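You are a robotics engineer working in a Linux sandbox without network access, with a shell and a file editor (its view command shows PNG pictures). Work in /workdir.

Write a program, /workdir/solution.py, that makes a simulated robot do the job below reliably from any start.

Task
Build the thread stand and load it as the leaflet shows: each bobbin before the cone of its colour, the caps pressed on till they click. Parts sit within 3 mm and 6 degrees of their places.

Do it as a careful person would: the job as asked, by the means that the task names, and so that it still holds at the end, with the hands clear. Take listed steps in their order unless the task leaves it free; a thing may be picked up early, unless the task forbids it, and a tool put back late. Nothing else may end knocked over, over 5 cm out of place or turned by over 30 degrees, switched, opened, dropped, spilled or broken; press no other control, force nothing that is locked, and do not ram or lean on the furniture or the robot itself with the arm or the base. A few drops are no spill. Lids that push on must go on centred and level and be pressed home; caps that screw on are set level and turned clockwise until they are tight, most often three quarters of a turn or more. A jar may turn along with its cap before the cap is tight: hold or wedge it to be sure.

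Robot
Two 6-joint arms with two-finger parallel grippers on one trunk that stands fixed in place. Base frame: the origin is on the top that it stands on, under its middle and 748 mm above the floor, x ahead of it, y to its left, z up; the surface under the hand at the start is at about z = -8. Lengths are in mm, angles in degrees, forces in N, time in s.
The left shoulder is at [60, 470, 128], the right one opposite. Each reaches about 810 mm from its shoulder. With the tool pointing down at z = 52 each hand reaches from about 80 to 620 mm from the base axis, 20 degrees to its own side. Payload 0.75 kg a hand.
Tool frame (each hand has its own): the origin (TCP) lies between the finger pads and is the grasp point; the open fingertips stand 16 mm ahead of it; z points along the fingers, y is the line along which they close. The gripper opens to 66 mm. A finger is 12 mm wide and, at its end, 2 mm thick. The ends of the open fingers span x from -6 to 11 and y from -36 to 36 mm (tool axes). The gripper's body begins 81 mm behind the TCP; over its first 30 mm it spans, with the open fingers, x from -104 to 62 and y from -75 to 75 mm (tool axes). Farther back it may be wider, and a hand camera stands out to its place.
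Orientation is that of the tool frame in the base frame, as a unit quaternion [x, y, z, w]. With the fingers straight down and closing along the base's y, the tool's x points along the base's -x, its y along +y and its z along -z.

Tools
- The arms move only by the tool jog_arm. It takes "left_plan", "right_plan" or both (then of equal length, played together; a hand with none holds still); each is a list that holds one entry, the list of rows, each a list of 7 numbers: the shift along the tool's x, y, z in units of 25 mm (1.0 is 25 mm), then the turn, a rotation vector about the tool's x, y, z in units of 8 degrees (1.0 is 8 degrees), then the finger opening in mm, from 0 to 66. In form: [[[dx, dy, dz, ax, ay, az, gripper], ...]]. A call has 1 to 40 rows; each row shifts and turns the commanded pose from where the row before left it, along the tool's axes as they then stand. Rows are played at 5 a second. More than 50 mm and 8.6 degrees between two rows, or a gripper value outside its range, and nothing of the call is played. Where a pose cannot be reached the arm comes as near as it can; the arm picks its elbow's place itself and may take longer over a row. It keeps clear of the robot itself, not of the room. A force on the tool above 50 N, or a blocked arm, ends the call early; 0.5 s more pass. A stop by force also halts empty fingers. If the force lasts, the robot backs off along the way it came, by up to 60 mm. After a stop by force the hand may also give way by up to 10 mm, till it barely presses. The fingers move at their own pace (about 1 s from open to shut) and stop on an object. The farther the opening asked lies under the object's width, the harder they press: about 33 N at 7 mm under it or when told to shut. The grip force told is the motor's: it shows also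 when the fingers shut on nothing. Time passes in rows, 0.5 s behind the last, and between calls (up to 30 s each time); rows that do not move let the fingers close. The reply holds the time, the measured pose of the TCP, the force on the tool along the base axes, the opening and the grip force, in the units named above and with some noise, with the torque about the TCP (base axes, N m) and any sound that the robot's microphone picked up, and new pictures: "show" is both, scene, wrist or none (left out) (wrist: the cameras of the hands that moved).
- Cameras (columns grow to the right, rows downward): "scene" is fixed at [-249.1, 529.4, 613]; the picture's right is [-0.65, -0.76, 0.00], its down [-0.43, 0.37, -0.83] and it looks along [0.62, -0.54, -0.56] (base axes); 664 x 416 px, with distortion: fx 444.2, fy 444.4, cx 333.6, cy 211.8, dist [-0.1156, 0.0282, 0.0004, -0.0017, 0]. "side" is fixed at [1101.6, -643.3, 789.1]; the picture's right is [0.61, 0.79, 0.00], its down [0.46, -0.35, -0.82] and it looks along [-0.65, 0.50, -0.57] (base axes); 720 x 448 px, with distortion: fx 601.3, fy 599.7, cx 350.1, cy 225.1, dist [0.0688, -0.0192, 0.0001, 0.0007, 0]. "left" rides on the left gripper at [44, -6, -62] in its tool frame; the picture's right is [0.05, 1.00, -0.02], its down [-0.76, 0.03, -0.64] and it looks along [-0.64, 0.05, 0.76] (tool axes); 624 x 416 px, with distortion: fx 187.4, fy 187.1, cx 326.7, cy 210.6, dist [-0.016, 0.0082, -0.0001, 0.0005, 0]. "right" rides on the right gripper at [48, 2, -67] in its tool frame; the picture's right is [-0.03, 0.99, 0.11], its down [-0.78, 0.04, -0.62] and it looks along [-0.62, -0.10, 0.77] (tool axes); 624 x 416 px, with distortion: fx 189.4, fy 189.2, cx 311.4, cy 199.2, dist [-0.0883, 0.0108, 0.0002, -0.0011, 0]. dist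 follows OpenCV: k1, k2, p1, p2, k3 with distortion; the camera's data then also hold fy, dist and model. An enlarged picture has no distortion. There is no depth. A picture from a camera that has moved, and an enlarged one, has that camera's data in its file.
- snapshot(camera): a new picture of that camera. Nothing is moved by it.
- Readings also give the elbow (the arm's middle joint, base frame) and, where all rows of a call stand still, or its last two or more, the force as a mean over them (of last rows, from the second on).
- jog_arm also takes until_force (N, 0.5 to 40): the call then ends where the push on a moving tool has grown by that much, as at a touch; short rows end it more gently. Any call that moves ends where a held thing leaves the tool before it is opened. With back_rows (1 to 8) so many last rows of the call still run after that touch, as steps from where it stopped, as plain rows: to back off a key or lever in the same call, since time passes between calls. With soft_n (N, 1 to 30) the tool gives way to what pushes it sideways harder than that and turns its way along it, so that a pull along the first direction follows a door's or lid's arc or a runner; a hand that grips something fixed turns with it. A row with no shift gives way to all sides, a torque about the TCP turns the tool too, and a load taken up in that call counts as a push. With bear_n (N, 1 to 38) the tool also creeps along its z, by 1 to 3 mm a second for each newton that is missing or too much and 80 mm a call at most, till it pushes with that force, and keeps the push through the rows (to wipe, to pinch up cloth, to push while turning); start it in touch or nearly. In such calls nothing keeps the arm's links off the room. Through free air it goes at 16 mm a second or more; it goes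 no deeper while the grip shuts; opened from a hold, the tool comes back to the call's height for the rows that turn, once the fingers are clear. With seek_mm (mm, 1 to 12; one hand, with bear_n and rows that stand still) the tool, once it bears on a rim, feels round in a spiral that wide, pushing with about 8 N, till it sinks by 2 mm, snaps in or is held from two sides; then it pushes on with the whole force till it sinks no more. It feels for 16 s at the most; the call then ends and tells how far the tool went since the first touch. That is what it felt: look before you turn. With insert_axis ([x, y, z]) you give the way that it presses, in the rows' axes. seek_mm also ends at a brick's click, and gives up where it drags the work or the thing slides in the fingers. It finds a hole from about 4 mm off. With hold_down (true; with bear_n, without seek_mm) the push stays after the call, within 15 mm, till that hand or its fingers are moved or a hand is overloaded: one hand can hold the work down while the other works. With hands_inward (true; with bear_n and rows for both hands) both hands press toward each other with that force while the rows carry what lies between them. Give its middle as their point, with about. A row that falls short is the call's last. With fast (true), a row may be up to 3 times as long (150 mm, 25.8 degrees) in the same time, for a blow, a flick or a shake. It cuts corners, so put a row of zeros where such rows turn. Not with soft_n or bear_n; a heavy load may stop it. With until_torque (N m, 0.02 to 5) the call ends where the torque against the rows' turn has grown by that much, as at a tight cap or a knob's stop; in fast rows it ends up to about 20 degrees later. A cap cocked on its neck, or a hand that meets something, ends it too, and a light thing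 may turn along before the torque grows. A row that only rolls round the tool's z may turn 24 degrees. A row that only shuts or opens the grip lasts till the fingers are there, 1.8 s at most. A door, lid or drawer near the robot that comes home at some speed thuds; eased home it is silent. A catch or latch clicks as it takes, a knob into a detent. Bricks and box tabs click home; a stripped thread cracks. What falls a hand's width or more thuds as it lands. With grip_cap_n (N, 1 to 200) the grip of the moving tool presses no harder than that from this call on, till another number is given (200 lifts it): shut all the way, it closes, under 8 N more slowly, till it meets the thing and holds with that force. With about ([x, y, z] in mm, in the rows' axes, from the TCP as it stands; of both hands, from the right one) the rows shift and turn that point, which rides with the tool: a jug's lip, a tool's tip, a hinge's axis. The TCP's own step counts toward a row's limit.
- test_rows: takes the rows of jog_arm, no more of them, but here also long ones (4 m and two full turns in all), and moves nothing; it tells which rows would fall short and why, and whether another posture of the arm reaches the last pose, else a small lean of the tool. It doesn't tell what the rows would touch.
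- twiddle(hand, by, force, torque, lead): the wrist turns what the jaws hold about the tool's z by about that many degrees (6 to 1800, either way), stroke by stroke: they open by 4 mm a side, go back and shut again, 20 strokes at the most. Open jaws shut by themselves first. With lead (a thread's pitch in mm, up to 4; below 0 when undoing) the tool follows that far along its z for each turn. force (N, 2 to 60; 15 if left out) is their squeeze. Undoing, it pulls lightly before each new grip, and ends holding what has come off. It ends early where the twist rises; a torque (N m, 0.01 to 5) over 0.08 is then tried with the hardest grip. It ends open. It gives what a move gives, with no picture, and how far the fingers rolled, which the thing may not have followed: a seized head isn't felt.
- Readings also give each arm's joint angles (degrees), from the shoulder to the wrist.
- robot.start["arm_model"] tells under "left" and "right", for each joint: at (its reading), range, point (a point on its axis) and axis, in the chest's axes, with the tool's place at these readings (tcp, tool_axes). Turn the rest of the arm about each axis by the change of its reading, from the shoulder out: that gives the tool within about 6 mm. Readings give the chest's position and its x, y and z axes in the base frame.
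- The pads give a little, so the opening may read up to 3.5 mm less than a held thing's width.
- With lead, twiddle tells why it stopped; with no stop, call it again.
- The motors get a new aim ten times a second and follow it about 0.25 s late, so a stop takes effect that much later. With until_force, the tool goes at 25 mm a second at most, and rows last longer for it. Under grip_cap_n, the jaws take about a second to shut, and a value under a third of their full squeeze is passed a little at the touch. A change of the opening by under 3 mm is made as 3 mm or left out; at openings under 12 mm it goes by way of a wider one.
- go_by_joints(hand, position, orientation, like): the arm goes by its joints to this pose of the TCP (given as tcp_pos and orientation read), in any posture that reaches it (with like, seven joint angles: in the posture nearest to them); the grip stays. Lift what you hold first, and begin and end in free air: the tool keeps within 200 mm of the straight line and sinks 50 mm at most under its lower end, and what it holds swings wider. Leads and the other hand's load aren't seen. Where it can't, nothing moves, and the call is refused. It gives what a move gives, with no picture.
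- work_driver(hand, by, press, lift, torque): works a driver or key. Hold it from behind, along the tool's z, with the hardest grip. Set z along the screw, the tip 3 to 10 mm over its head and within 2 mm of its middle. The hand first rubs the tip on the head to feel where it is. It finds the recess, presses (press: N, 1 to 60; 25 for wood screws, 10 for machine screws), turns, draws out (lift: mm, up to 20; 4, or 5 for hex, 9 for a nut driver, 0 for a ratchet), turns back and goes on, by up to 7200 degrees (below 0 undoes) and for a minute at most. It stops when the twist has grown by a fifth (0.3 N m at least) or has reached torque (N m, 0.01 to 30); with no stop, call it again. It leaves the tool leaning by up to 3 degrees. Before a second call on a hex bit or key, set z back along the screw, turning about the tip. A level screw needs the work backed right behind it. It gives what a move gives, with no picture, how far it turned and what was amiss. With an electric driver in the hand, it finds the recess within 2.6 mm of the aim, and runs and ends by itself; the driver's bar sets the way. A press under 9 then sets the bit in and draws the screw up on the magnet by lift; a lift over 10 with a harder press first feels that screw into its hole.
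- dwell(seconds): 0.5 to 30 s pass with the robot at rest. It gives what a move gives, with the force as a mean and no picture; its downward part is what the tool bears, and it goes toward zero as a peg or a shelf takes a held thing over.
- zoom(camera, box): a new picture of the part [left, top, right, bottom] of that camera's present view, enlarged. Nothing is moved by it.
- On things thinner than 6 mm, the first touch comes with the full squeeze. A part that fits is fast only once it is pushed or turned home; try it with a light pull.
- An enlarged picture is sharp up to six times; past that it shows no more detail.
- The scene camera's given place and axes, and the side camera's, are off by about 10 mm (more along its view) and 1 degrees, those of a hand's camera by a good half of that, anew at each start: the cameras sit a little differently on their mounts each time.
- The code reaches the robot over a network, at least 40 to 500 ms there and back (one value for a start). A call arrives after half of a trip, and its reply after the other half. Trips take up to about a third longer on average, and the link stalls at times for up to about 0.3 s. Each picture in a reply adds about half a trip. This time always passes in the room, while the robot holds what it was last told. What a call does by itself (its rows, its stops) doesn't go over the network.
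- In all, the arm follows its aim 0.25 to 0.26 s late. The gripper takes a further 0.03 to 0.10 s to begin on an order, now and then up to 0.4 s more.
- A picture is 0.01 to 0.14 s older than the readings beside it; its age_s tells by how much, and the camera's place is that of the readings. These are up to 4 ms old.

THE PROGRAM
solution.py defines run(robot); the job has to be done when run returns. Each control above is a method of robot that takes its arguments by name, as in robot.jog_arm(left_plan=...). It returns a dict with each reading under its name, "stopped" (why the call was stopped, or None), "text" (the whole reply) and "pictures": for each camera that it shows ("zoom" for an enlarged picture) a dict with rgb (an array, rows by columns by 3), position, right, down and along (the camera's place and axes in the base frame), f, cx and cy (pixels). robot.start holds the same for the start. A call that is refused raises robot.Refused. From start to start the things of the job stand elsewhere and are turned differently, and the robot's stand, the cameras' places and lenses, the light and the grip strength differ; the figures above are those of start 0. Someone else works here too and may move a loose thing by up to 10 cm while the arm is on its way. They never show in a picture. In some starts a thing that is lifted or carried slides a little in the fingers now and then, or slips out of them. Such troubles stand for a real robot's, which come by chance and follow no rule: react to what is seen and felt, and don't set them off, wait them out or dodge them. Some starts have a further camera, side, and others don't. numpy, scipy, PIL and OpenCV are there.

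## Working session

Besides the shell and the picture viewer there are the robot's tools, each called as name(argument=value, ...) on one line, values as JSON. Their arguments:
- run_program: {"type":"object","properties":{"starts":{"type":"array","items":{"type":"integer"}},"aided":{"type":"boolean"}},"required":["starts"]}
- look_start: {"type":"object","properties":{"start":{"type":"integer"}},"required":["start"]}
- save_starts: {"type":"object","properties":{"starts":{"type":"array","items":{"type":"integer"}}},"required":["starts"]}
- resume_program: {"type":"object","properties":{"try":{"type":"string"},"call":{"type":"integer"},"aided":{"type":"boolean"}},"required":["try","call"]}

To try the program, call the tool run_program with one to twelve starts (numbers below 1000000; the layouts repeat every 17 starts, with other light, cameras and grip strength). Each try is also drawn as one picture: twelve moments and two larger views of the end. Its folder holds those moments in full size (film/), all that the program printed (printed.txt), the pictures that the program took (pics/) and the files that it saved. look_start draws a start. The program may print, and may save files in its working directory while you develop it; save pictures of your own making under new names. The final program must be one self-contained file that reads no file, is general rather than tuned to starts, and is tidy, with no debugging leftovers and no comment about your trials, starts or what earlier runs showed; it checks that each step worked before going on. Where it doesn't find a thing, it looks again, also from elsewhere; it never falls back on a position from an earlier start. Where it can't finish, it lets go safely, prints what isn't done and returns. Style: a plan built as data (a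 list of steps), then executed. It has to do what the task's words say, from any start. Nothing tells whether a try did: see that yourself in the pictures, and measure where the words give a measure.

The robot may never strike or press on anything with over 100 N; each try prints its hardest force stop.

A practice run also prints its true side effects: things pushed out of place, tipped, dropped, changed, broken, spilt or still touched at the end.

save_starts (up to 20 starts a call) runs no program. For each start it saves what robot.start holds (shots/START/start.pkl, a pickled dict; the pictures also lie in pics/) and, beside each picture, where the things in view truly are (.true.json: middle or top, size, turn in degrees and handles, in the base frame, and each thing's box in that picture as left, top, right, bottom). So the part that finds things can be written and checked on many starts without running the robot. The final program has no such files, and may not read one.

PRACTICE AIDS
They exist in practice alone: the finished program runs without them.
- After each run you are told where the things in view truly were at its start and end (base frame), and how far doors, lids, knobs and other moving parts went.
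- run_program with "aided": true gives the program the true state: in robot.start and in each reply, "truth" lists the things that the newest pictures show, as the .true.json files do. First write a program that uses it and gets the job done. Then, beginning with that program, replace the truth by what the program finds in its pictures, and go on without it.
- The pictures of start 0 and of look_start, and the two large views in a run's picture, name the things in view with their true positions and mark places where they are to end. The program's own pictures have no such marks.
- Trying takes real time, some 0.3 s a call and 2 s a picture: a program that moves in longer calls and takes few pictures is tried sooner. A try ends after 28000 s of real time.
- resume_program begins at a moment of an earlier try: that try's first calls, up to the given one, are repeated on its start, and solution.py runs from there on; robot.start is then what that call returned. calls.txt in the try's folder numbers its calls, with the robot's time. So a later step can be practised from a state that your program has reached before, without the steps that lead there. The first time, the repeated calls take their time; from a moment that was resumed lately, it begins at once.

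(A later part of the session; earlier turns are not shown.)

```bash
cd /workdir && ls . src dev runs && wc -l src/*.py && cat src/00_head.py src/10_geometry.py
```

```text
.:
dev
pics
runs
shots
solution.py
src
start0
view

dev:
ba0.pkl
ba0.py
ba1.py
ba2.py
build.sh
common.py
e1.py
exp0.py
fing0.py
fing1.py
fr.py
log.py
mont.py
sol.py
survey.py

runs:
002_start1
003_start0
005_start0
005_start5
006_start0
007_start0
008_start3
009_start3
010_start13

src:
00_head.py
10_geometry.py
20_vision.py
30_arm.py
   16 src/00_head.py
  204 src/10_geometry.py
  206 src/20_vision.py
  260 src/30_arm.py
  686 total
"""Builds the thread stand and loads it as its leaflet shows.

The hand cameras are first calibrated on the stand and on the fingers. Each part is then found,
gripped, measured in the fingers, lined up with its seat by sight, seated and checked.
Lengths are in mm and angles in degrees; poses are 4 x 4 matrices.
"""
import itertools
from collections import namedtuple
from functools import cached_property

import cv2
import numpy as np
from numpy.linalg import inv, norm
from scipy.ndimage import gaussian_filter1d, maximum_filter
from scipy.spatial import ConvexHull
from scipy.spatial.transform import Rotation
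# ------------------------------------------------------------------------------------- poses

UP = np.array([0.0, 0.0, 1.0])


def frame(rotation, position):
    pose = np.eye(4)
    pose[:3, :3] = rotation
    pose[:3, 3] = position
    return pose


def shift(x=0.0, y=0.0, z=0.0):
    return frame(np.eye(3), (x, y, z))


def turn(axis, degrees):
    i, j = {"x": (1, 2), "y": (2, 0), "z": (0, 1)}[axis]
    pose = np.eye(4)
    pose[i, i] = pose[j, j] = np.cos(np.radians(degrees))
    pose[j, i] = np.sin(np.radians(degrees))
    pose[i, j] = -pose[j, i]
    return pose


def nudge(step):
    """The pose for six numbers: a shift and a rotation vector."""
    return frame(cv2.Rodrigues(np.radians(step[3:6]))[0], step[:3])


def offset(pose):
    """The six numbers for a pose; the inverse of nudge."""
    return np.r_[pose[:3, 3], Rotation.from_matrix(pose[:3, :3]).as_rotvec(degrees=True)]


def carry(pose, points):
    return np.asarray(points) @ pose[:3, :3].T + pose[:3, 3]


def unit(vectors):
    return vectors / (norm(vectors, axis=-1, keepdims=True) + 1e-9)


def angle(a, b):
    return np.degrees(np.arccos(np.clip(unit(a) @ unit(b), -1, 1)))


def bearing(vector):
    return np.degrees(np.arctan2(vector[1], vector[0]))


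def lattice(xs, ys, zs):
    return np.stack(np.meshgrid(xs, ys, zs, indexing="ij"), -1).reshape(-1, 3).astype(float)


def spread(half, step):
    count = int(half / step + 1e-6)
    return step * np.arange(-count, count + 1)


# ------------------------------------------------------------------------------------ shapes

def line(start, end, count):
    """Samples of a straight edge, each a point and its tangent."""
    start, along = np.array(start, float), np.subtract(end, start)
    points = start + (np.arange(count)[:, None] + 0.5) / count * along
    return np.hstack([points, np.tile(unit(along), (count, 1))])


def ring(radius, z, count, x=0.0, y=0.0):
    """Samples of a level circle."""
    a = 2 * np.pi * (np.arange(count) + 0.5) / count
    cos, sin, zero = np.cos(a), np.sin(a), np.zeros(count)
    return np.stack([x + radius * cos, y + radius * sin, z + zero, -sin, cos, zero], 1)


def rectangle(half_x, half_y, z, step, x=0.0):
    corners = [(x + i * half_x, j * half_y, z) for i, j in ((1, -1), (1, 1), (-1, 1), (-1, -1))]
    return np.vstack([line(a, b, max(5, int(norm(np.subtract(a, b)) / step)))
                      for a, b in zip(corners, corners[1:] + corners[:1])])


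class Shape:
    """A body of convex pieces, with the edges by which it is known in a picture."""

    def __init__(self, pieces, edges=(), scale=1.0):
        self.corners = scale * np.vstack(pieces)
        self.middle = (self.corners.min(0) + self.corners.max(0)) / 2
        self.radius = norm(self.corners - self.middle, axis=1).max()
        self.height = self.corners[:, 2].max()
        self.hulls = [np.unique(ConvexHull(scale * np.array(piece)).equations.round(5), axis=0)
                      for piece in pieces]
        self.edges = np.vstack([np.zeros((0, 6)), *edges]) * ([scale] * 3 + [1] * 3)

    def clearance(self, points):
        """About how far each point is outside the body."""
        return np.min([(points @ hull[:, :3].T + hull[:, 3]).max(1) for hull in self.hulls], 0)

    def hides(self, points, eye, margin):
        """Which points the body, grown by margin, hides from the eye."""
        hidden = np.zeros(len(points), bool)
        for hull in self.hulls:
            near = points @ hull[:, :3].T + hull[:, 3] - margin
            slope = (eye - points) @ hull[:, :3].T + 1e-9
            crossing = -near / slope
            enters = np.where(slope < 0, crossing, 0).max(1)
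            leaves = np.where(slope > 0, crossing, 1).min(1)
            hidden |= enters < leaves
        return hidden

    def outline(self, eye):
        """The edge samples that show from the eye."""
        return self.edges[~self.hides(self.edges[:, :3], eye, -0.1)]


class Lathe(Shape):
    """A turned body: convex sections, each a list of (radius, z), and circles marked on it."""

    def __init__(self, sections, marks=(), scale=1.0):
        pieces = [np.vstack([ring(r, z, 16)[:, :3] for r, z in section]) for section in sections]
        super().__init__(pieces, [ring(r, z, int(10 + 1.5 * r)) for r, z in marks], scale)
        self.sections = [scale * np.array(section, float) for section in sections]
        self.rims = np.vstack([ring(r, z, int(14 + 2 * r)) for r, z in np.vstack(self.sections)])

    def outline(self, eye):
        samples = [self.rims]
        reach, facing = np.hypot(eye[0], eye[1]) + 1e-6, np.arctan2(eye[1], eye[0])
        for section in self.sections:
            for (r0, z0), (r1, z1) in zip(section, section[1:]):
                cosine = (r0 + (r1 - r0) * (eye[2] - z0) / (z1 - z0)) / reach
                if z1 - z0 < 2 or abs(cosine) >= 1:
                    continue
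                count = 1 + int(0.45 * (z1 - z0) * reach / norm(eye - z0 * UP))
                for a in (facing - np.arccos(cosine), facing + np.arccos(cosine)):
                    out = np.array([np.cos(a), np.sin(a), 0])
                    samples.append(line(r0 * out + z0 * UP, r1 * out + z1 * UP, count))
        samples = np.vstack(samples)
        points, sight = samples[:, :3], unit(samples[:, :3] - eye)
        grazing = ~self.hides(points + 5 * sight, eye, -0.05)
        return np.vstack([samples[grazing], super().outline(eye)])


class Body(namedtuple("Body", "shape pose")):
    """A shape at a pose."""

    @property
    def middle(self):
        return carry(self.pose, self.shape.middle)

    @property
    def corners(self):
        return carry(self.pose, self.shape.corners)


PITCH = np.array([105.0, 35.0, -35.0, -105.0])      # the stand's four stations, left to right
HOLE_X, PEG_X, SOCKET_X = 6.0, -44.0, 52.0
PLATE, SOCKET = 22.0, 66.0


def kit(scale):
    """The kit's shapes. The stand's origin is the middle of its top, a part's that of its foot."""
    stand_pieces = [lattice((-66, 66), (-145, 145), (-PLATE, 0)),
                    lattice((SOCKET_X - 9, SOCKET_X + 9), (-9, 9), (0, SOCKET))]
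    stand_edges = [rectangle(66, 145, 0, 6), ring(7.2, SOCKET, 16, SOCKET_X),
                   *(ring(5.4, 0, 14, HOLE_X, y) for y in PITCH)]
    bar_edges = [rectangle(9, 120, 14, 8), ring(4.4, 14, 20),
                 *(ring(2.5, 14, 8, 0, y) for y in PITCH)]
    return {
        "stand": Shape(stand_pieces, stand_edges, scale),
        "bar": Shape([lattice((-9, 9), (-120, 120), (0, 14))], bar_edges, scale),
        "peg": Lathe([[(2.6, 0), (2.6, 13), (1.4, 14)]], [], scale),
        "bobbin": Lathe([[(10.25, 0), (10.25, 0.8)], [(9.5, 0.8), (9.5, 10.9)],
                         [(10.25, 10.9), (10.25, 11.7)]], [(3.1, 0), (3.1, 11.7)], scale),
        "pin": Lathe([[(3.8, 0), (5, 1.2), (5, 16)], [(16, 16), (16, 19)],
                      [(5.5, 19), (5.5, 96.7), (4.2, 98)]], [], scale),
        "cone": Lathe([[(21, 0), (21, 3)], [(19.5, 3), (16, 60)], [(11, 60), (11, 66)]],
                      [(7, 0), (7, 66)], scale),
        "cap": Lathe([[(13, 0), (13, 18), (12, 19)]], [(6.4, 0)], scale),
        "mast": Lathe([[(5, 0), (6.2, 1.2), (6.2, 18)], [(9, 18), (9, 21)], [(7, 21), (7, 85)],
                       [(9, 85), (9, 88)], [(4, 88), (4, 101), (3, 102)]], [], scale),
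    }


# A finger's corners in the tool's frame; y counts outward from half the opening.
FINGER = {
    "tip_near": (8.44, 0.18, 15.84), "tip_far": (-1.44, 0.13, 16.16), "tip_out": (8.65, 1.37, 15.87),
    "knee_in": (18.0, 6.5, -36.7), "knee_out": (19.25, 23.04, -36.36),
    "root_far": (-26.4, 7.54, -50.78), "root_out": (-26.4, 26.0, -55.0),
    "window_tip": (2.39, 1.64, -2.34), "window_far": (-17.5, 7.35, -55.39),
    "window_near": (10.0, 6.37, -43.18),
}
FINGER_EDGES = [("tip_near", "tip_far", 10), ("tip_out", "knee_out", 14),
                ("tip_far", "root_far", 14), ("window_tip", "window_far", 10),
                ("window_tip", "window_near", 10)]


def fingers(opening):
    pieces, edges = [], []
    for side in (-1, 1):
        at = {name: (x, side * (y + opening / 2), z) for name, (x, y, z) in FINGER.items()}
        pieces.append(list(at.values()))
        pieces.append(lattice((-27, 25), side * (opening / 2 + np.array([7, 27])), (-64, -40)))
        edges += [line(at[a], at[b], count) for a, b, count in FINGER_EDGES]
    return Shape(pieces, edges)
```

```bash
cd /workdir && cat src/20_vision.py
```

```text
# ------------------------------------------------------------------------------------ vision

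class Picture:
    """A camera's picture with its lens and the pose from which it is believed to be taken."""

    def __init__(self, data):
        self.lens = np.array([[data["f"], 0, data["cx"]],
                              [0, data.get("fy", data["f"]), data["cy"]], [0, 0, 1.0]])
        self.rgb = np.array(data["rgb"], np.float32)
        if data.get("dist") is not None:
            self.rgb = cv2.undistort(self.rgb, self.lens, np.array(data["dist"], float))
        self.size = np.array(self.rgb.shape[1::-1])
        self.pose = frame(np.transpose([data["right"], data["down"], data["along"]]),
                          data["position"])
        self.joints = None
        self.fingers = None     # as a body in the camera's frame
        self.widened = {}

    @property
    def eye(self):
        return self.pose[:3, 3]

    def project(self, points):
        local = (np.asarray(points) - self.eye) @ (self.pose[:3, :3] @ self.lens.T)
        depth = local[..., 2:]
        return np.where(depth > 5, local[..., :2] / np.maximum(depth, 5), -1e4)

    def per_mm(self, points):
        """Pixels to the millimetre at these points."""
        return self.lens[0, 0] / np.maximum((points - self.eye) @ self.pose[:3, 2], 5)

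    def rays(self, pixels):
        return np.c_[pixels, np.ones(len(pixels))] @ (self.pose[:3, :3] @ inv(self.lens)).T

    def shows(self, points, blockers=()):
        """Which points lie in the picture with no finger or other blocker in front of them."""
        pixels = self.project(points)
        shown = ((pixels > 3) & (pixels < self.size - 4)).all(-1)
        if self.fingers:
            blockers = [*blockers, (self.fingers.shape, self.pose @ self.fingers.pose)]
        for shape, pose in blockers:
            back = inv(pose)
            shown &= ~shape.hides(carry(back, points), carry(back, self.eye), 0.5)
        return shown

    def colours(self, pixels):
        flat = np.float32(pixels).reshape(-1, pixels.shape[-2], 2)
        found = cv2.remap(self.rgb, flat, None, cv2.INTER_LINEAR, borderMode=cv2.BORDER_REPLICATE)
        return found.reshape(*pixels.shape[:-1], 3)

    def outline(self, body, blockers=()):
        """The points of a body's outline that show, their pixels and the normals there."""
        samples = body.shape.outline(carry(inv(body.pose), self.eye))
        samples = samples[self.shows(carry(body.pose, samples[:, :3]), blockers)]
        points = carry(body.pose, samples[:, :3])
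        pixels = self.project(points)
        along = unit(self.project(carry(body.pose, samples[:, :3] + 0.1 * samples[:, 3:])) - pixels)
        return points, pixels, along[:, ::-1] * [1, -1]

    def edges_across(self, pixels, normals, reach):
        """The offsets and strengths (0 to 1) of the edges met along each normal."""
        steps = spread(reach + 2, 0.5)
        rays = pixels[:, None] + steps[:, None] * normals[:, None]
        aside = 1.5 * (normals[:, ::-1] * [1, -1])[:, None]
        left, middle, right = (self.colours(rays + k * aside) for k in (-1, 0, 1))
        across = norm(gaussian_filter1d(left + middle + right, 1.8, axis=1, order=1), axis=2) / 2.6
        lengthwise = norm(gaussian_filter1d(right - left, 1.8, axis=1), axis=2)[:, 1:-1] / 5.2
        before, here, after = across[:, :-2], across[:, 1:-1], across[:, 2:]
        peak = (here > before) & (here >= after) & (here > self.grain) & (here > 1.5 * lengthwise)
        fine = 0.25 * (before - after) / np.minimum(before - 2 * here + after, -1e-6)
        return steps[1:-1] + peak * fine, peak * here / (here + 3 * self.grain)

    @cached_property
    def gradients(self):
        smooth = cv2.GaussianBlur(self.rgb, (0, 0), 0.7)
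        return [cv2.Sobel(smooth, -1, dx, 1 - dx, scale=1 / 8) for dx in (1, 0)]

    @cached_property
    def grain(self):
        """The slope of brightness that noise alone reaches."""
        across, down = self.gradients
        return 0.4 + 1.5 * np.sqrt(np.percentile((across ** 2 + down ** 2).mean(2)[::3, ::3], 30))

    @cached_property
    def strokes(self):
        """Eight maps of the thinned edges' strength, one for each direction of the normal."""
        across, down = self.gradients
        double = ((across + 1j * down) ** 2).mean(2)
        slope, normal = np.sqrt(abs(double)), np.angle(double) / 2
        rows, columns = np.indices(slope.shape, np.float32)
        for sign in (-1, 1):
            beside = cv2.remap(np.sqrt(abs(double)), columns + sign * np.cos(normal),
                               rows + sign * np.sin(normal), cv2.INTER_LINEAR)
            slope = slope * (slope >= beside)
        strength = slope ** 2 / (slope ** 2 + (1.6 * self.grain) ** 2)
        return [np.float32(strength * np.clip(2.6 * np.cos(2 * normal - k * np.pi / 4) - 1.4, 0, 1))
                for k in range(8)]

    def edge_maps(self, slack):
        """The strokes, widened by slack (pixels); not a number where nothing can be seen."""
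        radius = max(1, int(round(slack)))
        if radius not in self.widened:
            disc = cv2.getStructuringElement(cv2.MORPH_ELLIPSE, (2 * radius + 1,) * 2)
            maps = np.array([cv2.GaussianBlur(cv2.dilate(stroke, disc), (0, 0), 0.5 * radius)
                             for stroke in self.strokes])
            maps[:, ~self.unhidden] = np.nan
            self.widened[radius] = np.float16(maps)
        return self.widened[radius]

    @cached_property
    def unhidden(self):
        width, height = self.size
        rows, columns = np.linspace(0, height - 1, 70), np.linspace(0, width - 1, 104)
        shown = self.shows(self.eye + 300 * self.rays(lattice(rows, columns, [0])[:, 1::-1]))
        return cv2.resize(np.float32(shown).reshape(70, 104), (width, height)) > 0.9


def scan(picture, body, moves, slack, blockers=()):
    """How much of a body's outline lies within slack (mm) of edges, for each of many shifts."""
    samples = body.shape.outline(carry(inv(body.pose), picture.eye))
    for shape, pose in blockers:
        samples = samples[~shape.hides(carry(inv(pose) @ body.pose, samples[:, :3]),
                                       carry(inv(pose), picture.eye), 0.5)]
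    samples = samples[::1 + len(samples) // 75]
    if len(samples) < 8:
        return np.zeros(len(moves))
    points = carry(body.pose, samples[:, :3])
    along = picture.project(points + 0.1 * samples[:, 3:] @ body.pose[:3, :3].T) \
        - picture.project(points)
    direction = np.round(np.arctan2(along[:, 1], along[:, 0]) * 8 / np.pi + 4).astype(int) % 8
    maps = picture.edge_maps(slack * picture.per_mm(points).min())
    to_picture = picture.pose[:3, :3] @ picture.lens.T
    u, v, depth = (np.float32((points - picture.eye) @ axis) + np.float32(moves @ axis)[:, None]
                   for axis in to_picture.T)
    column, row = (np.clip(w / np.maximum(depth, 1) + 0.5, 0, size - 1).astype(np.int32)
                   for w, size in zip((u, v), picture.size))
    found = np.float32(maps[direction, row, column])
    return np.nansum(found, 1) / (0.6 * np.isfinite(found).sum(1) + 0.4 * len(points))


Match = namedtuple("Match", "pose step covariance support count")


def fit(picture, body, pivot, covariance, reach, blockers=(), start=None):
    """Moves a body till its outline lies on the picture's edges.

    The body shifts and turns in the pivot's frame, as far as the covariance lets it. Edges are
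    first sought within reach (mm). The match's support is the share of the outline that found one.
    """
    prior, relative = inv(covariance), inv(pivot) @ body.pose
    step = np.zeros(6) if start is None else offset(inv(pivot) @ start @ inv(relative))
    information, support = prior, np.zeros(1)
    for width in np.geomspace(reach, 0.5, 4):
        at = pivot @ nudge(step)
        points, pixels, normals = picture.outline(Body(body.shape, at @ relative), blockers)
        if len(points) < 8:
            return Match(body.pose, np.zeros(6), covariance, 0.0, 0)
        window = np.hypot(width * picture.per_mm(points), 1.5)
        offsets, strengths = picture.edges_across(pixels, normals, min(1.3 * window.max(), 50))
        local, rows = carry(inv(at), points), np.arange(len(points))
        slopes = np.stack([((picture.project(carry(pivot @ nudge(step + tiny), local)) - pixels)
                            * normals).sum(1) * 100 for tiny in 0.01 * np.eye(6)], 1)
        slopes[np.abs(slopes).max(1) > 1e3] = 0
        change = np.zeros(6)
        for narrowing in (0.7, 0.6, 0.5, 0.4):
            sigma = narrowing * window
            misses = offsets - (slopes @ change)[:, None]
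            votes = strengths * np.exp(-0.5 * (misses / sigma[:, None]) ** 2)
            best = votes.argmax(1)
            support = votes[rows, best]
            weighted = slopes.T * support / sigma ** 2
            information = weighted @ slopes + prior
            change = np.linalg.solve(information, weighted @ offsets[rows, best] - prior @ step)
        step = step + change
    return Match(pivot @ nudge(step) @ relative, step, inv(information),
                 np.minimum(support / 0.35, 1).mean(), len(support))


def leeway(*sigmas):
    """The covariance for how far each of a pose's six numbers may be off."""
    return np.diag(np.square(sigmas, dtype=float))


def plate_guesses(picture, guess):
    """Poses at which a pale plate with a row of four holes shows near the guess, best first."""
    stand = kit(1.0)["stand"]
    xs, ys = spread(230, 2.5), spread(330, 2.5)
    ground = lattice(xs, ys, [0])
    places = carry(guess, ground)
    pale = picture.colours(picture.project(places).reshape(len(xs), len(ys), 2)).min(2)
    shown = picture.shows(places).reshape(pale.shape)
    level = np.percentile(pale[shown], [35, 95]).mean()
    pale = np.float32(np.tanh((pale - level) / 25) * shown)
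    us, vs = spread(100, 2.5), spread(175, 2.5)
    found = []
    for size, yaw in itertools.product(np.arange(0.82, 1.15, 0.03), spread(24, 2)):
        x, y, _ = carry(turn("z", -yaw), lattice(us, vs, [0]) / size).T
        outside = np.maximum(abs(x) - stand.corners[:, 0].max(), abs(y) - stand.corners[:, 1].max())
        hole = np.hypot(x - HOLE_X, np.abs(y[:, None] - PITCH).min(1))
        pattern = np.select([hole < 6, hole < 10, abs(outside) < 10], [-5, 3, -np.sign(outside)])
        scores = cv2.matchTemplate(pale, np.float32(pattern).reshape(len(us), -1), cv2.TM_CCORR)
        i, j = np.unravel_index(scores.argmax(), scores.shape)
        pose = guess @ shift(xs[i] - us[0], ys[j] - vs[0]) @ turn("z", yaw)
        pose[:3, 3] = picture.eye + (pose[:3, 3] - picture.eye) / size
        found.append((scores[i, j] / size, pose))
    return [pose for _, pose in sorted(found, key=lambda entry: -entry[0])[:6]]
```

```bash
cd /workdir && cat src/30_arm.py
```

```text
# ------------------------------------------------------------------------------- calibration

class Trouble(Exception):
    """A step did not work out; the job may try it again."""


class Calibration:
    """A Kalman filter over the stand's place and size and over both arms' errors."""

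    STAND = [60, 80, 15, 10, 0.05]                  # x, y, z, yaw, size
    ARM = [1.2, 1.2, 1.2, 3, 2, 3,                  # joint offsets
           3, 3, 3, 0.5, 0.5, 0.01,                 # the arm's foot
           3.5, 3.5, 6, 0.4, 0.4, 0.4,              # the camera's mount
           0.5, 0.3]                                # sag of shoulder and wrist

    def __init__(self):
        self.state = np.r_[330, 0, 20, 0, 1, np.zeros(2 * len(self.ARM))]
        self.scale = 1.0        # that of the shapes in use
        self.forget()

    def forget(self):
        self.covariance = leeway(*self.STAND, *self.ARM, *self.ARM)

    def errors(self, index, state=None):
        return (self.state if state is None else state)[len(self.STAND):].reshape(2, -1)[index]

    def stand(self, state=None):
        x, y, z, yaw = (self.state if state is None else state)[:4]
        return shift(x, y, z) @ turn("z", yaw)

    def fix_scale(self):
        column = self.covariance[:, 4]
        self.covariance = self.covariance - np.outer(column, column) / column[4]
        self.scale = self.state[4]

    def loosen_stand(self, distance):
        """Allows for the stand having been pushed by about this much."""
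        self.covariance[[0, 1, 3], [0, 1, 3]] += np.square([distance, distance, 0.4 * distance])

    def observe(self, picture, shape, seen_at, noise, reach, need, blockers=(), start=None):
        """Fits a shape that seen_at(state) places in the camera's frame, and learns from it.

        Gives its pose in the camera's frame, or None if less than need of its outline is found.
        """
        expected = seen_at(self.state)
        slopes = np.transpose([offset(seen_at(self.state + tiny) @ inv(expected)) * 1e3
                               for tiny in 1e-3 * np.eye(len(self.state))])
        doubt = slopes @ self.covariance @ slopes.T + noise
        match = fit(picture, Body(shape, picture.pose @ expected), picture.pose, doubt, reach,
                    blockers, None if start is None else picture.pose @ start)
        if match.support < need or match.count < 20:
            return None
        gain = self.covariance @ slopes.T @ inv(doubt)
        self.state = self.state + gain @ match.step
        self.covariance = self.covariance - gain @ (doubt - match.covariance) @ gain.T
        self.covariance = (self.covariance + self.covariance.T) / 2
        return inv(picture.pose) @ match.pose


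# -------------------------------------------------------------------------------------- arms

class Arm:
    """One arm: its kinematics, its motion and its hand camera.

    Joint angles here are waist, shoulder, elbow, forearm roll, wrist pitch and wrist roll, zero
    with the arm straight up, as the motors read them. Tool poses are the calibrated, true ones.
    """

    def __init__(self, robot, name, calibration):
        self.robot, self.name, self.calibration = robot, name, calibration
        self.index, self.side = (0, 1) if name == "left" else (1, -1)
        start = robot.start
        model = start["arm_model"][name]
        chest = frame(np.transpose(start["chest axes"]), start["chest position"])
        self.shoulder, elbow, wrist = carry(chest, np.array(model["point"])[[1, 3, 5]])
        tool = frame(chest[:3, :3] @ np.transpose(model["tool_axes"]), start[name + "_tcp_pos"])
        tool = nudge(offset(tool))
        self.links = norm(np.diff([self.shoulder, elbow, wrist, tool[:3, 3]], axis=0), axis=1)
        self.joints = self.inverse(tool)
        self.limits = np.delete(model["range"], 2, 0) + [6.0, -6.0]
        self.limits[1:3] += (self.joints[1:3] - np.take(model["at"], [1, 3]))[:, None]
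        self.limits[2, 0], self.limits[4, 0] = 12, 8      # clear of a straight elbow and wrist
        self.full_view = Picture(start["pictures"][name])
        self.mount = nudge(offset(inv(tool) @ self.full_view.pose))
        self.aim = tool
        self.order = self.opening = start[name + "_width"]
        self.force = np.zeros(3)
        self.report = ""
        # Friction makes each joint trail: its aim leads by an amount learnt for either direction.
        self.rising = np.ones(6, int)
        self.lead = np.array([[-0.15, -0.9, -0.3, -0.5, -0.4, -0.4], [0.15, 0.3, 0.3, 0.2, 0.2, 0.4]])

    # Kinematics as read.

    def chain(self, joints):
        """The poses of elbow, wrist and tool."""
        elbow = shift(*self.shoulder) @ turn("z", joints[0]) @ turn("y", joints[1]) \
            @ shift(z=self.links[0])
        wrist = elbow @ turn("y", joints[2]) @ shift(z=self.links[1]) @ turn("z", joints[3])
        return elbow, wrist, wrist @ turn("y", joints[4]) @ turn("z", joints[5]) @ shift(z=self.links[2])

    def inverse(self, tool):
        upper, fore, hand = self.links
        wrist = tool[:3, 3] - hand * tool[:3, 2] - self.shoulder
        elbow = np.arccos(np.clip((wrist @ wrist - upper ** 2 - fore ** 2) / (2 * upper * fore), -1, 1))
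        shoulder = np.arctan2(np.hypot(*wrist[:2]), wrist[2]) \
            - np.arctan2(fore * np.sin(elbow), upper + fore * np.cos(elbow))
        waist = bearing(wrist)
        rest = (turn("z", waist) @ turn("y", np.degrees(shoulder + elbow))).T @ tool
        return np.r_[waist, np.degrees([shoulder, elbow, np.arctan2(rest[1, 2], rest[0, 2]),
                                        np.arctan2(np.hypot(*rest[:2, 2]), rest[2, 2]),
                                        np.arctan2(rest[2, 1], -rest[2, 0])])]

    # Kinematics as calibrated.

    def foot(self, errors):
        return shift(*self.shoulder) @ nudge(errors[6:12]) @ shift(*-self.shoulder)

    @staticmethod
    def bend(joints, errors):
        upper, fore, hand = np.sin(np.radians(np.cumsum(joints[[1, 2, 4]])))
        return errors[:6] + [0, errors[18] * (upper + fore - 1.5), 0, 0, errors[19] * hand, 0]

    def tool(self, joints=None, state=None):
        joints = self.joints if joints is None else joints
        errors = self.calibration.errors(self.index, state)
        return self.foot(errors) @ self.chain(joints + self.bend(joints, errors))[2]

    def lens_pose(self, state=None):
        """The camera in the tool's frame."""
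        return self.mount @ nudge(self.calibration.errors(self.index, state)[12:18])

    def camera(self, joints=None, state=None):
        return self.tool(joints, state) @ self.lens_pose(state)

    def posture(self, tool):
        """The joint angles that put the tool there, or None if it is out of reach."""
        errors = self.calibration.errors(self.index)
        joints = self.inverse(inv(self.foot(errors)) @ tool)
        joints -= self.bend(joints - errors[:6], errors)
        within = (joints > self.limits[:, 0]) & (joints < self.limits[:, 1])
        return joints if within.all() else None

    # Motion.

    def play(self, aims, **options):
        """Sends the commanded pose through these poses. Gives why it was stopped, or None."""
        for first in range(0, len(aims), 40):
            poses = [self.aim, *aims[first:first + 40]]
            rows = [[*(offset(inv(a) @ b) / [25, 25, 25, 8, 8, 8]).tolist(), float(self.order)]
                    for a, b in zip(poses, poses[1:])]
            reply = self.robot.jog_arm(**{self.name + "_plan": [rows]}, **options)
            read = frame(Rotation.from_quat(reply[self.name + "_orientation"]).as_matrix(),
                         reply[self.name + "_tcp_pos"])
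            self.joints, self.aim = self.inverse(read), poses[-1]
            self.opening = reply[self.name + "_width"]
            self.force = np.array(reply[self.name + "_contact_force"])
            self.report = reply["text"]
            if reply["stopped"]:
                self.aim = read
                return reply["stopped"]
        return None

    def follow(self, postures, free=True, pace=30.0, **options):
        """Moves through the postures, easing in and out; in free air it learns the joints' lead."""
        aims, last = [self.inverse(self.aim)], self.joints
        for joints in postures:
            moving = abs(joints - last) > 0.04
            self.rising = np.where(moving, joints > last, self.rising)
            last = np.where(moving, joints, last)
            aims.append(joints + self.lead[self.rising, range(6)])
        poses = [self.chain(joints)[2] for joints in aims]
        lengths = [max(norm(a[:3, 3] - b[:3, 3]) / pace, np.abs(p - q).sum() / 8, 0.05)
                   for a, b, p, q in zip(poses, poses[1:], aims, aims[1:])]
        marks = np.r_[0, np.cumsum(lengths)]
        count = int(marks[-1] + min(marks[-1], 2) + 2)
        speeds = np.minimum(np.minimum(np.arange(count) + 0.7, np.arange(count)[::-1] + 0.5), 2.2)
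        times = marks[-1] * np.cumsum(speeds) / speeds.sum()
        rows = np.transpose([np.interp(times, marks, column) for column in np.transpose(aims)])
        stopped = self.play([self.chain(joints)[2] for joints in rows] + poses[-1:], **options)
        if free and not stopped:
            self.lead[self.rising, range(6)] += 0.6 * np.clip(postures[-1] - self.joints, -1, 1)
            self.lead = np.sort(np.clip(self.lead, -3, 3), axis=0)
        return stopped

    def glide(self, goal, start=None, **options):
        """Moves the tool along a straight line."""
        start = self.tool() if start is None else start
        step = offset(inv(start) @ goal)
        count = 2 + int(norm(step[:3]) / 5 + norm(step[3:]) / 3)
        postures = [self.posture(start @ nudge(t * step)) for t in np.arange(1, count + 1) / count]
        if postures[-1] is None:
            raise Trouble("the place is out of reach")
        return self.follow([joints for joints in postures if joints is not None], **options)

    def settle(self, goal, point, tolerance, rounds=8):
        """Corrects until a point of the tool is within tolerance of its place, seen from above."""
        for _ in range(rounds):
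            miss = carry(goal, point) - carry(self.tool(), point)
            if norm(miss[:2]) < tolerance and abs(miss[2]) < 1 + tolerance:
                break
            self.glide(goal)

    def grip(self, opening, **options):
        self.order = float(np.clip(opening, 0, 66))
        self.play([self.aim] * 3, **options)

    # Sight.

    def look(self, points=None):
        """Takes a picture, enlarged to what holds the given points."""
        view = self.full_view
        view.pose = self.camera()
        low, high = np.zeros(2), view.size
        if points is not None:
            pixels = np.clip(view.project(points), 0, view.size)
            span = np.clip((np.ptp(pixels, axis=0) / view.size).max(), 0.25, 1) * view.size
            low = np.clip((pixels.min(0) + pixels.max(0) - span) / 2, 0, view.size - span)
            high = low + span
        reply = self.robot.zoom(camera=self.name, box=[int(v) for v in (*low, *high)])
        picture = Picture(reply["pictures"]["zoom"])
        picture.joints = self.inverse(picture.pose @ inv(self.mount))
        picture.fingers = Body(fingers(self.opening), None)
        return self.register(picture)

    def register(self, picture):
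        """Gives one of this hand's pictures its pose by the present calibration."""
        picture.pose = self.camera(picture.joints)
        picture.fingers = Body(picture.fingers.shape, inv(self.lens_pose()))
        return picture

    def observe_fingers(self, picture):
        """Learns the camera's mount from where the fingers show."""
        shape, picture.fingers = picture.fingers.shape, None
        guess = picture.pose @ inv(self.mount)
        moves = lattice(spread(13, 1), spread(13, 1), spread(22, 2))
        scores = scan(picture, Body(shape, guess), moves @ picture.pose[:3, :3].T, 1.5)
        seen = self.calibration.observe(
            picture, shape, lambda state: inv(self.lens_pose(state)),
            leeway(0.2, 0.2, 0.2, 0.15, 0.15, 0.15), 2, 0.75,
            start=shift(*moves[scores.argmax()]) @ inv(self.mount))
        picture.fingers = Body(shape, None)
        picture.widened.clear()
        del picture.unhidden
        self.register(picture)
        return seen is not None

    def observe_stand(self, picture, shape, reach, need, blockers=(), start=None):
        """Learns from where the stand shows. Gives its pose in the camera's frame, or None."""
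        calibration = self.calibration

        def seen_at(state):
            pose = inv(self.camera(picture.joints, state)) @ calibration.stand(state)
            pose[:3, 3] *= calibration.scale / state[4]
            return pose

        seen = calibration.observe(self.register(picture), shape, seen_at,
                                   leeway(0.5, 0.5, 0.5, 0.12, 0.12, 0.12), reach, need, blockers, start)
        self.register(picture)
        return seen
```

```bash
cd /workdir && cat dev/build.sh dev/common.py dev/log.py dev/e1.py dev/mont.py
```

```text
#!/bin/bash
# build.sh [dev files...] -> solution.py ; always also dev/sol.py (library only)
cd /workdir
python3 - "$@" <<'PY'
import glob,sys
t='\n\n\n'.join(open(f).read().strip('\n') for f in sorted(glob.glob('src/*.py')))+'\n'
open('dev/sol.py','w').write(t)
if sys.argv[1:]!=['lib']: open('solution.py','w').write(t+''.join('\n\n'+open('dev/'+f).read() for f in sys.argv[1:]))
PY
import json,glob,pickle,numpy as np,cv2,sys,os
from scipy.spatial.transform import Rotation as Ro
np.set_printoptions(precision=2,suppress=True,linewidth=170)
def truth(s):
    things={}
    for f in glob.glob(f'/workdir/shots/{s}/pics/*.true.json'):
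        for t in json.load(open(f))['things']:
            things[(t['name'],tuple(t['centre']))]=t
    return [things[k] for k in sorted(things)]
def start(s): return pickle.load(open(f'/workdir/shots/{s}/start.pkl','rb'))
def saved(): return sorted(int(x) for x in os.listdir('/workdir/shots'))
def camR(p): return np.array([p['right'],p['down'],p['along']]).T
def proj(p,X):
    X=np.asarray(X,float); c=(X-np.asarray(p['position']))@camR(p)
    x,y=c[...,0]/c[...,2],c[...,1]/c[...,2]
    if p.get('dist') is not None:
        k1,k2,p1,p2,k3=p['dist']; r=x*x+y*y; g=1+k1*r+k2*r*r+k3*r**3
        x,y=x*g+2*p1*x*y+p2*(r+2*x*x),y*g+p1*(r+2*y*y)+2*p2*x*y
    return np.stack([p['f']*x+p['cx'],p.get('fy',p['f'])*y+p['cy']],-1)
def grid(ims,cols):
    ims=list(ims)
    while len(ims)%cols: ims.append(ims[0]*0)
    return np.vstack([np.hstack(ims[i:i+cols]) for i in range(0,len(ims),cols)])
# ---- dev logging
import pickle, time, traceback
np.set_printoptions(precision=2,suppress=True,linewidth=190)
LOG=[]; OUT=open('o.txt','w'); STATE={'calls':0,'t':0}
def say(*a): print('[%d %d p%d]'%(STATE['calls'],STATE['t'],len([e for e in LOG if e['kind']=='pic'])),*a,file=OUT,flush=True)
class Spy:
    def __init__(s,r): s.r=r; s.start=r.start; s.Refused=r.Refused; s.truth=r.start.get('truth')
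    def __getattr__(s,n):
        def f(**k):
            z=getattr(s.r,n)(**k); STATE['calls']+=1; STATE['t']=z.get('time',STATE['t']); s.last=z
            if z.get('truth'): s.truth=z['truth']
            if n!='zoom':
                ex=[l for l in z['text'].split('\n') if not l.startswith(('left_','right_','time','chest','stops so far')) and 'joints allow' not in l]
                if ex: say('   !!',[e[:200] for e in ex])
            return z
        return f
_look=Arm.look
def look(s,*a,**k):
    p=_look(s,*a,**k); d=dict(s.robot.last['pictures']['zoom']); d['rgb']=cv2.imencode('.png',d['rgb'])[1]
    p.no=len([e for e in LOG if e['kind']=='pic'])
    LOG.append(dict(kind='pic',no=p.no,call=STATE['calls'],hand=s.name,data=d,pose=p.pose,joints=p.joints,opening=s.opening,lens_pose=s.lens_pose(),state=s.calibration.state.copy(),scale=s.calibration.scale,truth=s.robot.truth,tag=STATE.get('tag') or traceback.extract_stack()[-2].name,fits=[]))
    p.entry=LOG[-1]
    return p
Arm.look=look
def logged(body):
    def run(robot):
        robot=Spy(robot); LOG.append(dict(kind='start',r=dict(robot.start)))
        try: body(robot)
        finally: say('end cpu %.0f'%time.process_time()); pickle.dump(LOG,open('log.pkl','wb'))
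    return run
def pointing(p,az,tilt): return shift(*p)@turn('z',az)@turn('y',180-tilt)
@logged
def run(robot):
    cal=Calibration(); arms=[Arm(robot,n,cal) for n in('left','right')]; stand=kit(1)['stand']; seen=[]
    for a in arms: a.follow([a.posture(pointing((270,a.side*350,230),-a.side*20,0))])
    for a in arms:
        s=a.side
        for k,(x,y,z,az,tilt) in enumerate([(0,150,210,75,0),(-130,60,190,20,5),(40,190,130,110,15),(-40,10,110,60,22),(-110,230,130,60,35),(20,120,150,150,-10)]):
            q=a.posture(cal.stand()@pointing((x,s*y,z),-s*az,tilt))
            if q is None: say('unreach',k); continue
            a.order=[66,45,66,30,66,55][k]; a.follow([q]); STATE['tag']='cal'; p=a.look()
            f=a.observe_fingers(p); r=None
            if k>2: r=a.observe_stand(p,stand,8,.75)
            if r is None:
                gs=[inv(p.pose)@g for g in plate_guesses(p,cal.stand())]
                for g in gs:
                    r=a.observe_stand(p,stand,8,.75,start=g)
                    if r is not None: break
            say(a.name,k,f,r is not None,cal.state[:5],cal.errors(a.index)[:6],q-a.joints)
            if r is not None: seen.append((a,p,r))
        a.order=66; a.follow([a.posture(pointing((270,a.side*350,230),-a.side*20,0))])
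    cal.forget()
    for a,p,r in seen: a.observe_fingers(a.register(p)); a.observe_stand(p,stand,2,.7,start=r)
    say('sigma',np.sqrt(np.diag(cal.covariance))[:5]*[1,1,1,1,290],'size',cal.state[4]*290,[t for t in robot.truth if 'base' in t['name']])
    cal.fix_scale(); say(cal.state[:5]); say(cal.errors(0)); say(cal.errors(1))
    for a in arms:
        s=a.side; STATE['tag']='survey'
        for x in (185,280,375,470):
            q=a.posture(pointing((x,cal.state[1]*.7+s*285,215),0,0))
            if q is None: say('unreach',x); continue
            a.follow([q]); a.look()
        STATE['tag']='leaflet'
        q=a.posture(cal.stand()@pointing((-40,s*110,150),-s*15,30))
        if q is not None: a.follow([q]); a.look()
        a.follow([a.posture(pointing((270,a.side*350,230),-a.side*20,0))])
    rng=np.random.default_rng(0); a=arms[0]; pt=np.array([30,0,60.])
    for i in range(3):
        g=pointing((rng.uniform(250,350),rng.uniform(-80,80),150),-60,35)
        a.follow([a.posture(shift(z=30)@g)]); a.glide(g); o=[]
        for k in range(6): o.append((carry(a.tool(),pt)-carry(g,pt)).round(1)); a.glide(g)
        say('settle',*o); o=[]
        for k in range(5): g=shift(z=-2.5)@g; a.glide(g,free=False); o.append((carry(a.tool(),pt)-carry(g,pt)).round(1))
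        say('down',*o,a.lead.ravel())
import sys,cv2,numpy as np
# usage: mont.py out cols width [rot] files...
out,cols,w=sys.argv[1],int(sys.argv[2]),int(sys.argv[3]); fs=sys.argv[4:]
rot=False
if fs[0]=='rot': rot=True; fs=fs[1:]
ims=[]
for f in fs:
    im=cv2.imread(f)
    if im is None: print('missing',f); continue
    if rot: im=im[::-1,::-1]
    h=w*2//3
    s=min(w/im.shape[1],h/im.shape[0])
    im=cv2.resize(im,None,fx=s,fy=s,interpolation=cv2.INTER_AREA if s<1 else cv2.INTER_CUBIC)
    c=np.zeros((h,w,3),np.uint8); c[:im.shape[0],:im.shape[1]]=im[:h,:w]
    p=f.split('/'); lab=p[-1][:-4]
    if p[0]=='runs': lab=p[1].replace('start','s')+' '+lab
    cv2.putText(c,lab,(3,14),0,.45,(0,0,0),3);cv2.putText(c,lab,(3,14),0,.45,(0,255,255),1)
    ims.append(c)
while len(ims)%cols: ims.append(ims[0]*0)
cv2.imwrite(out,np.vstack([np.hstack(ims[i:i+cols]) for i in range(0,len(ims),cols)]))
```

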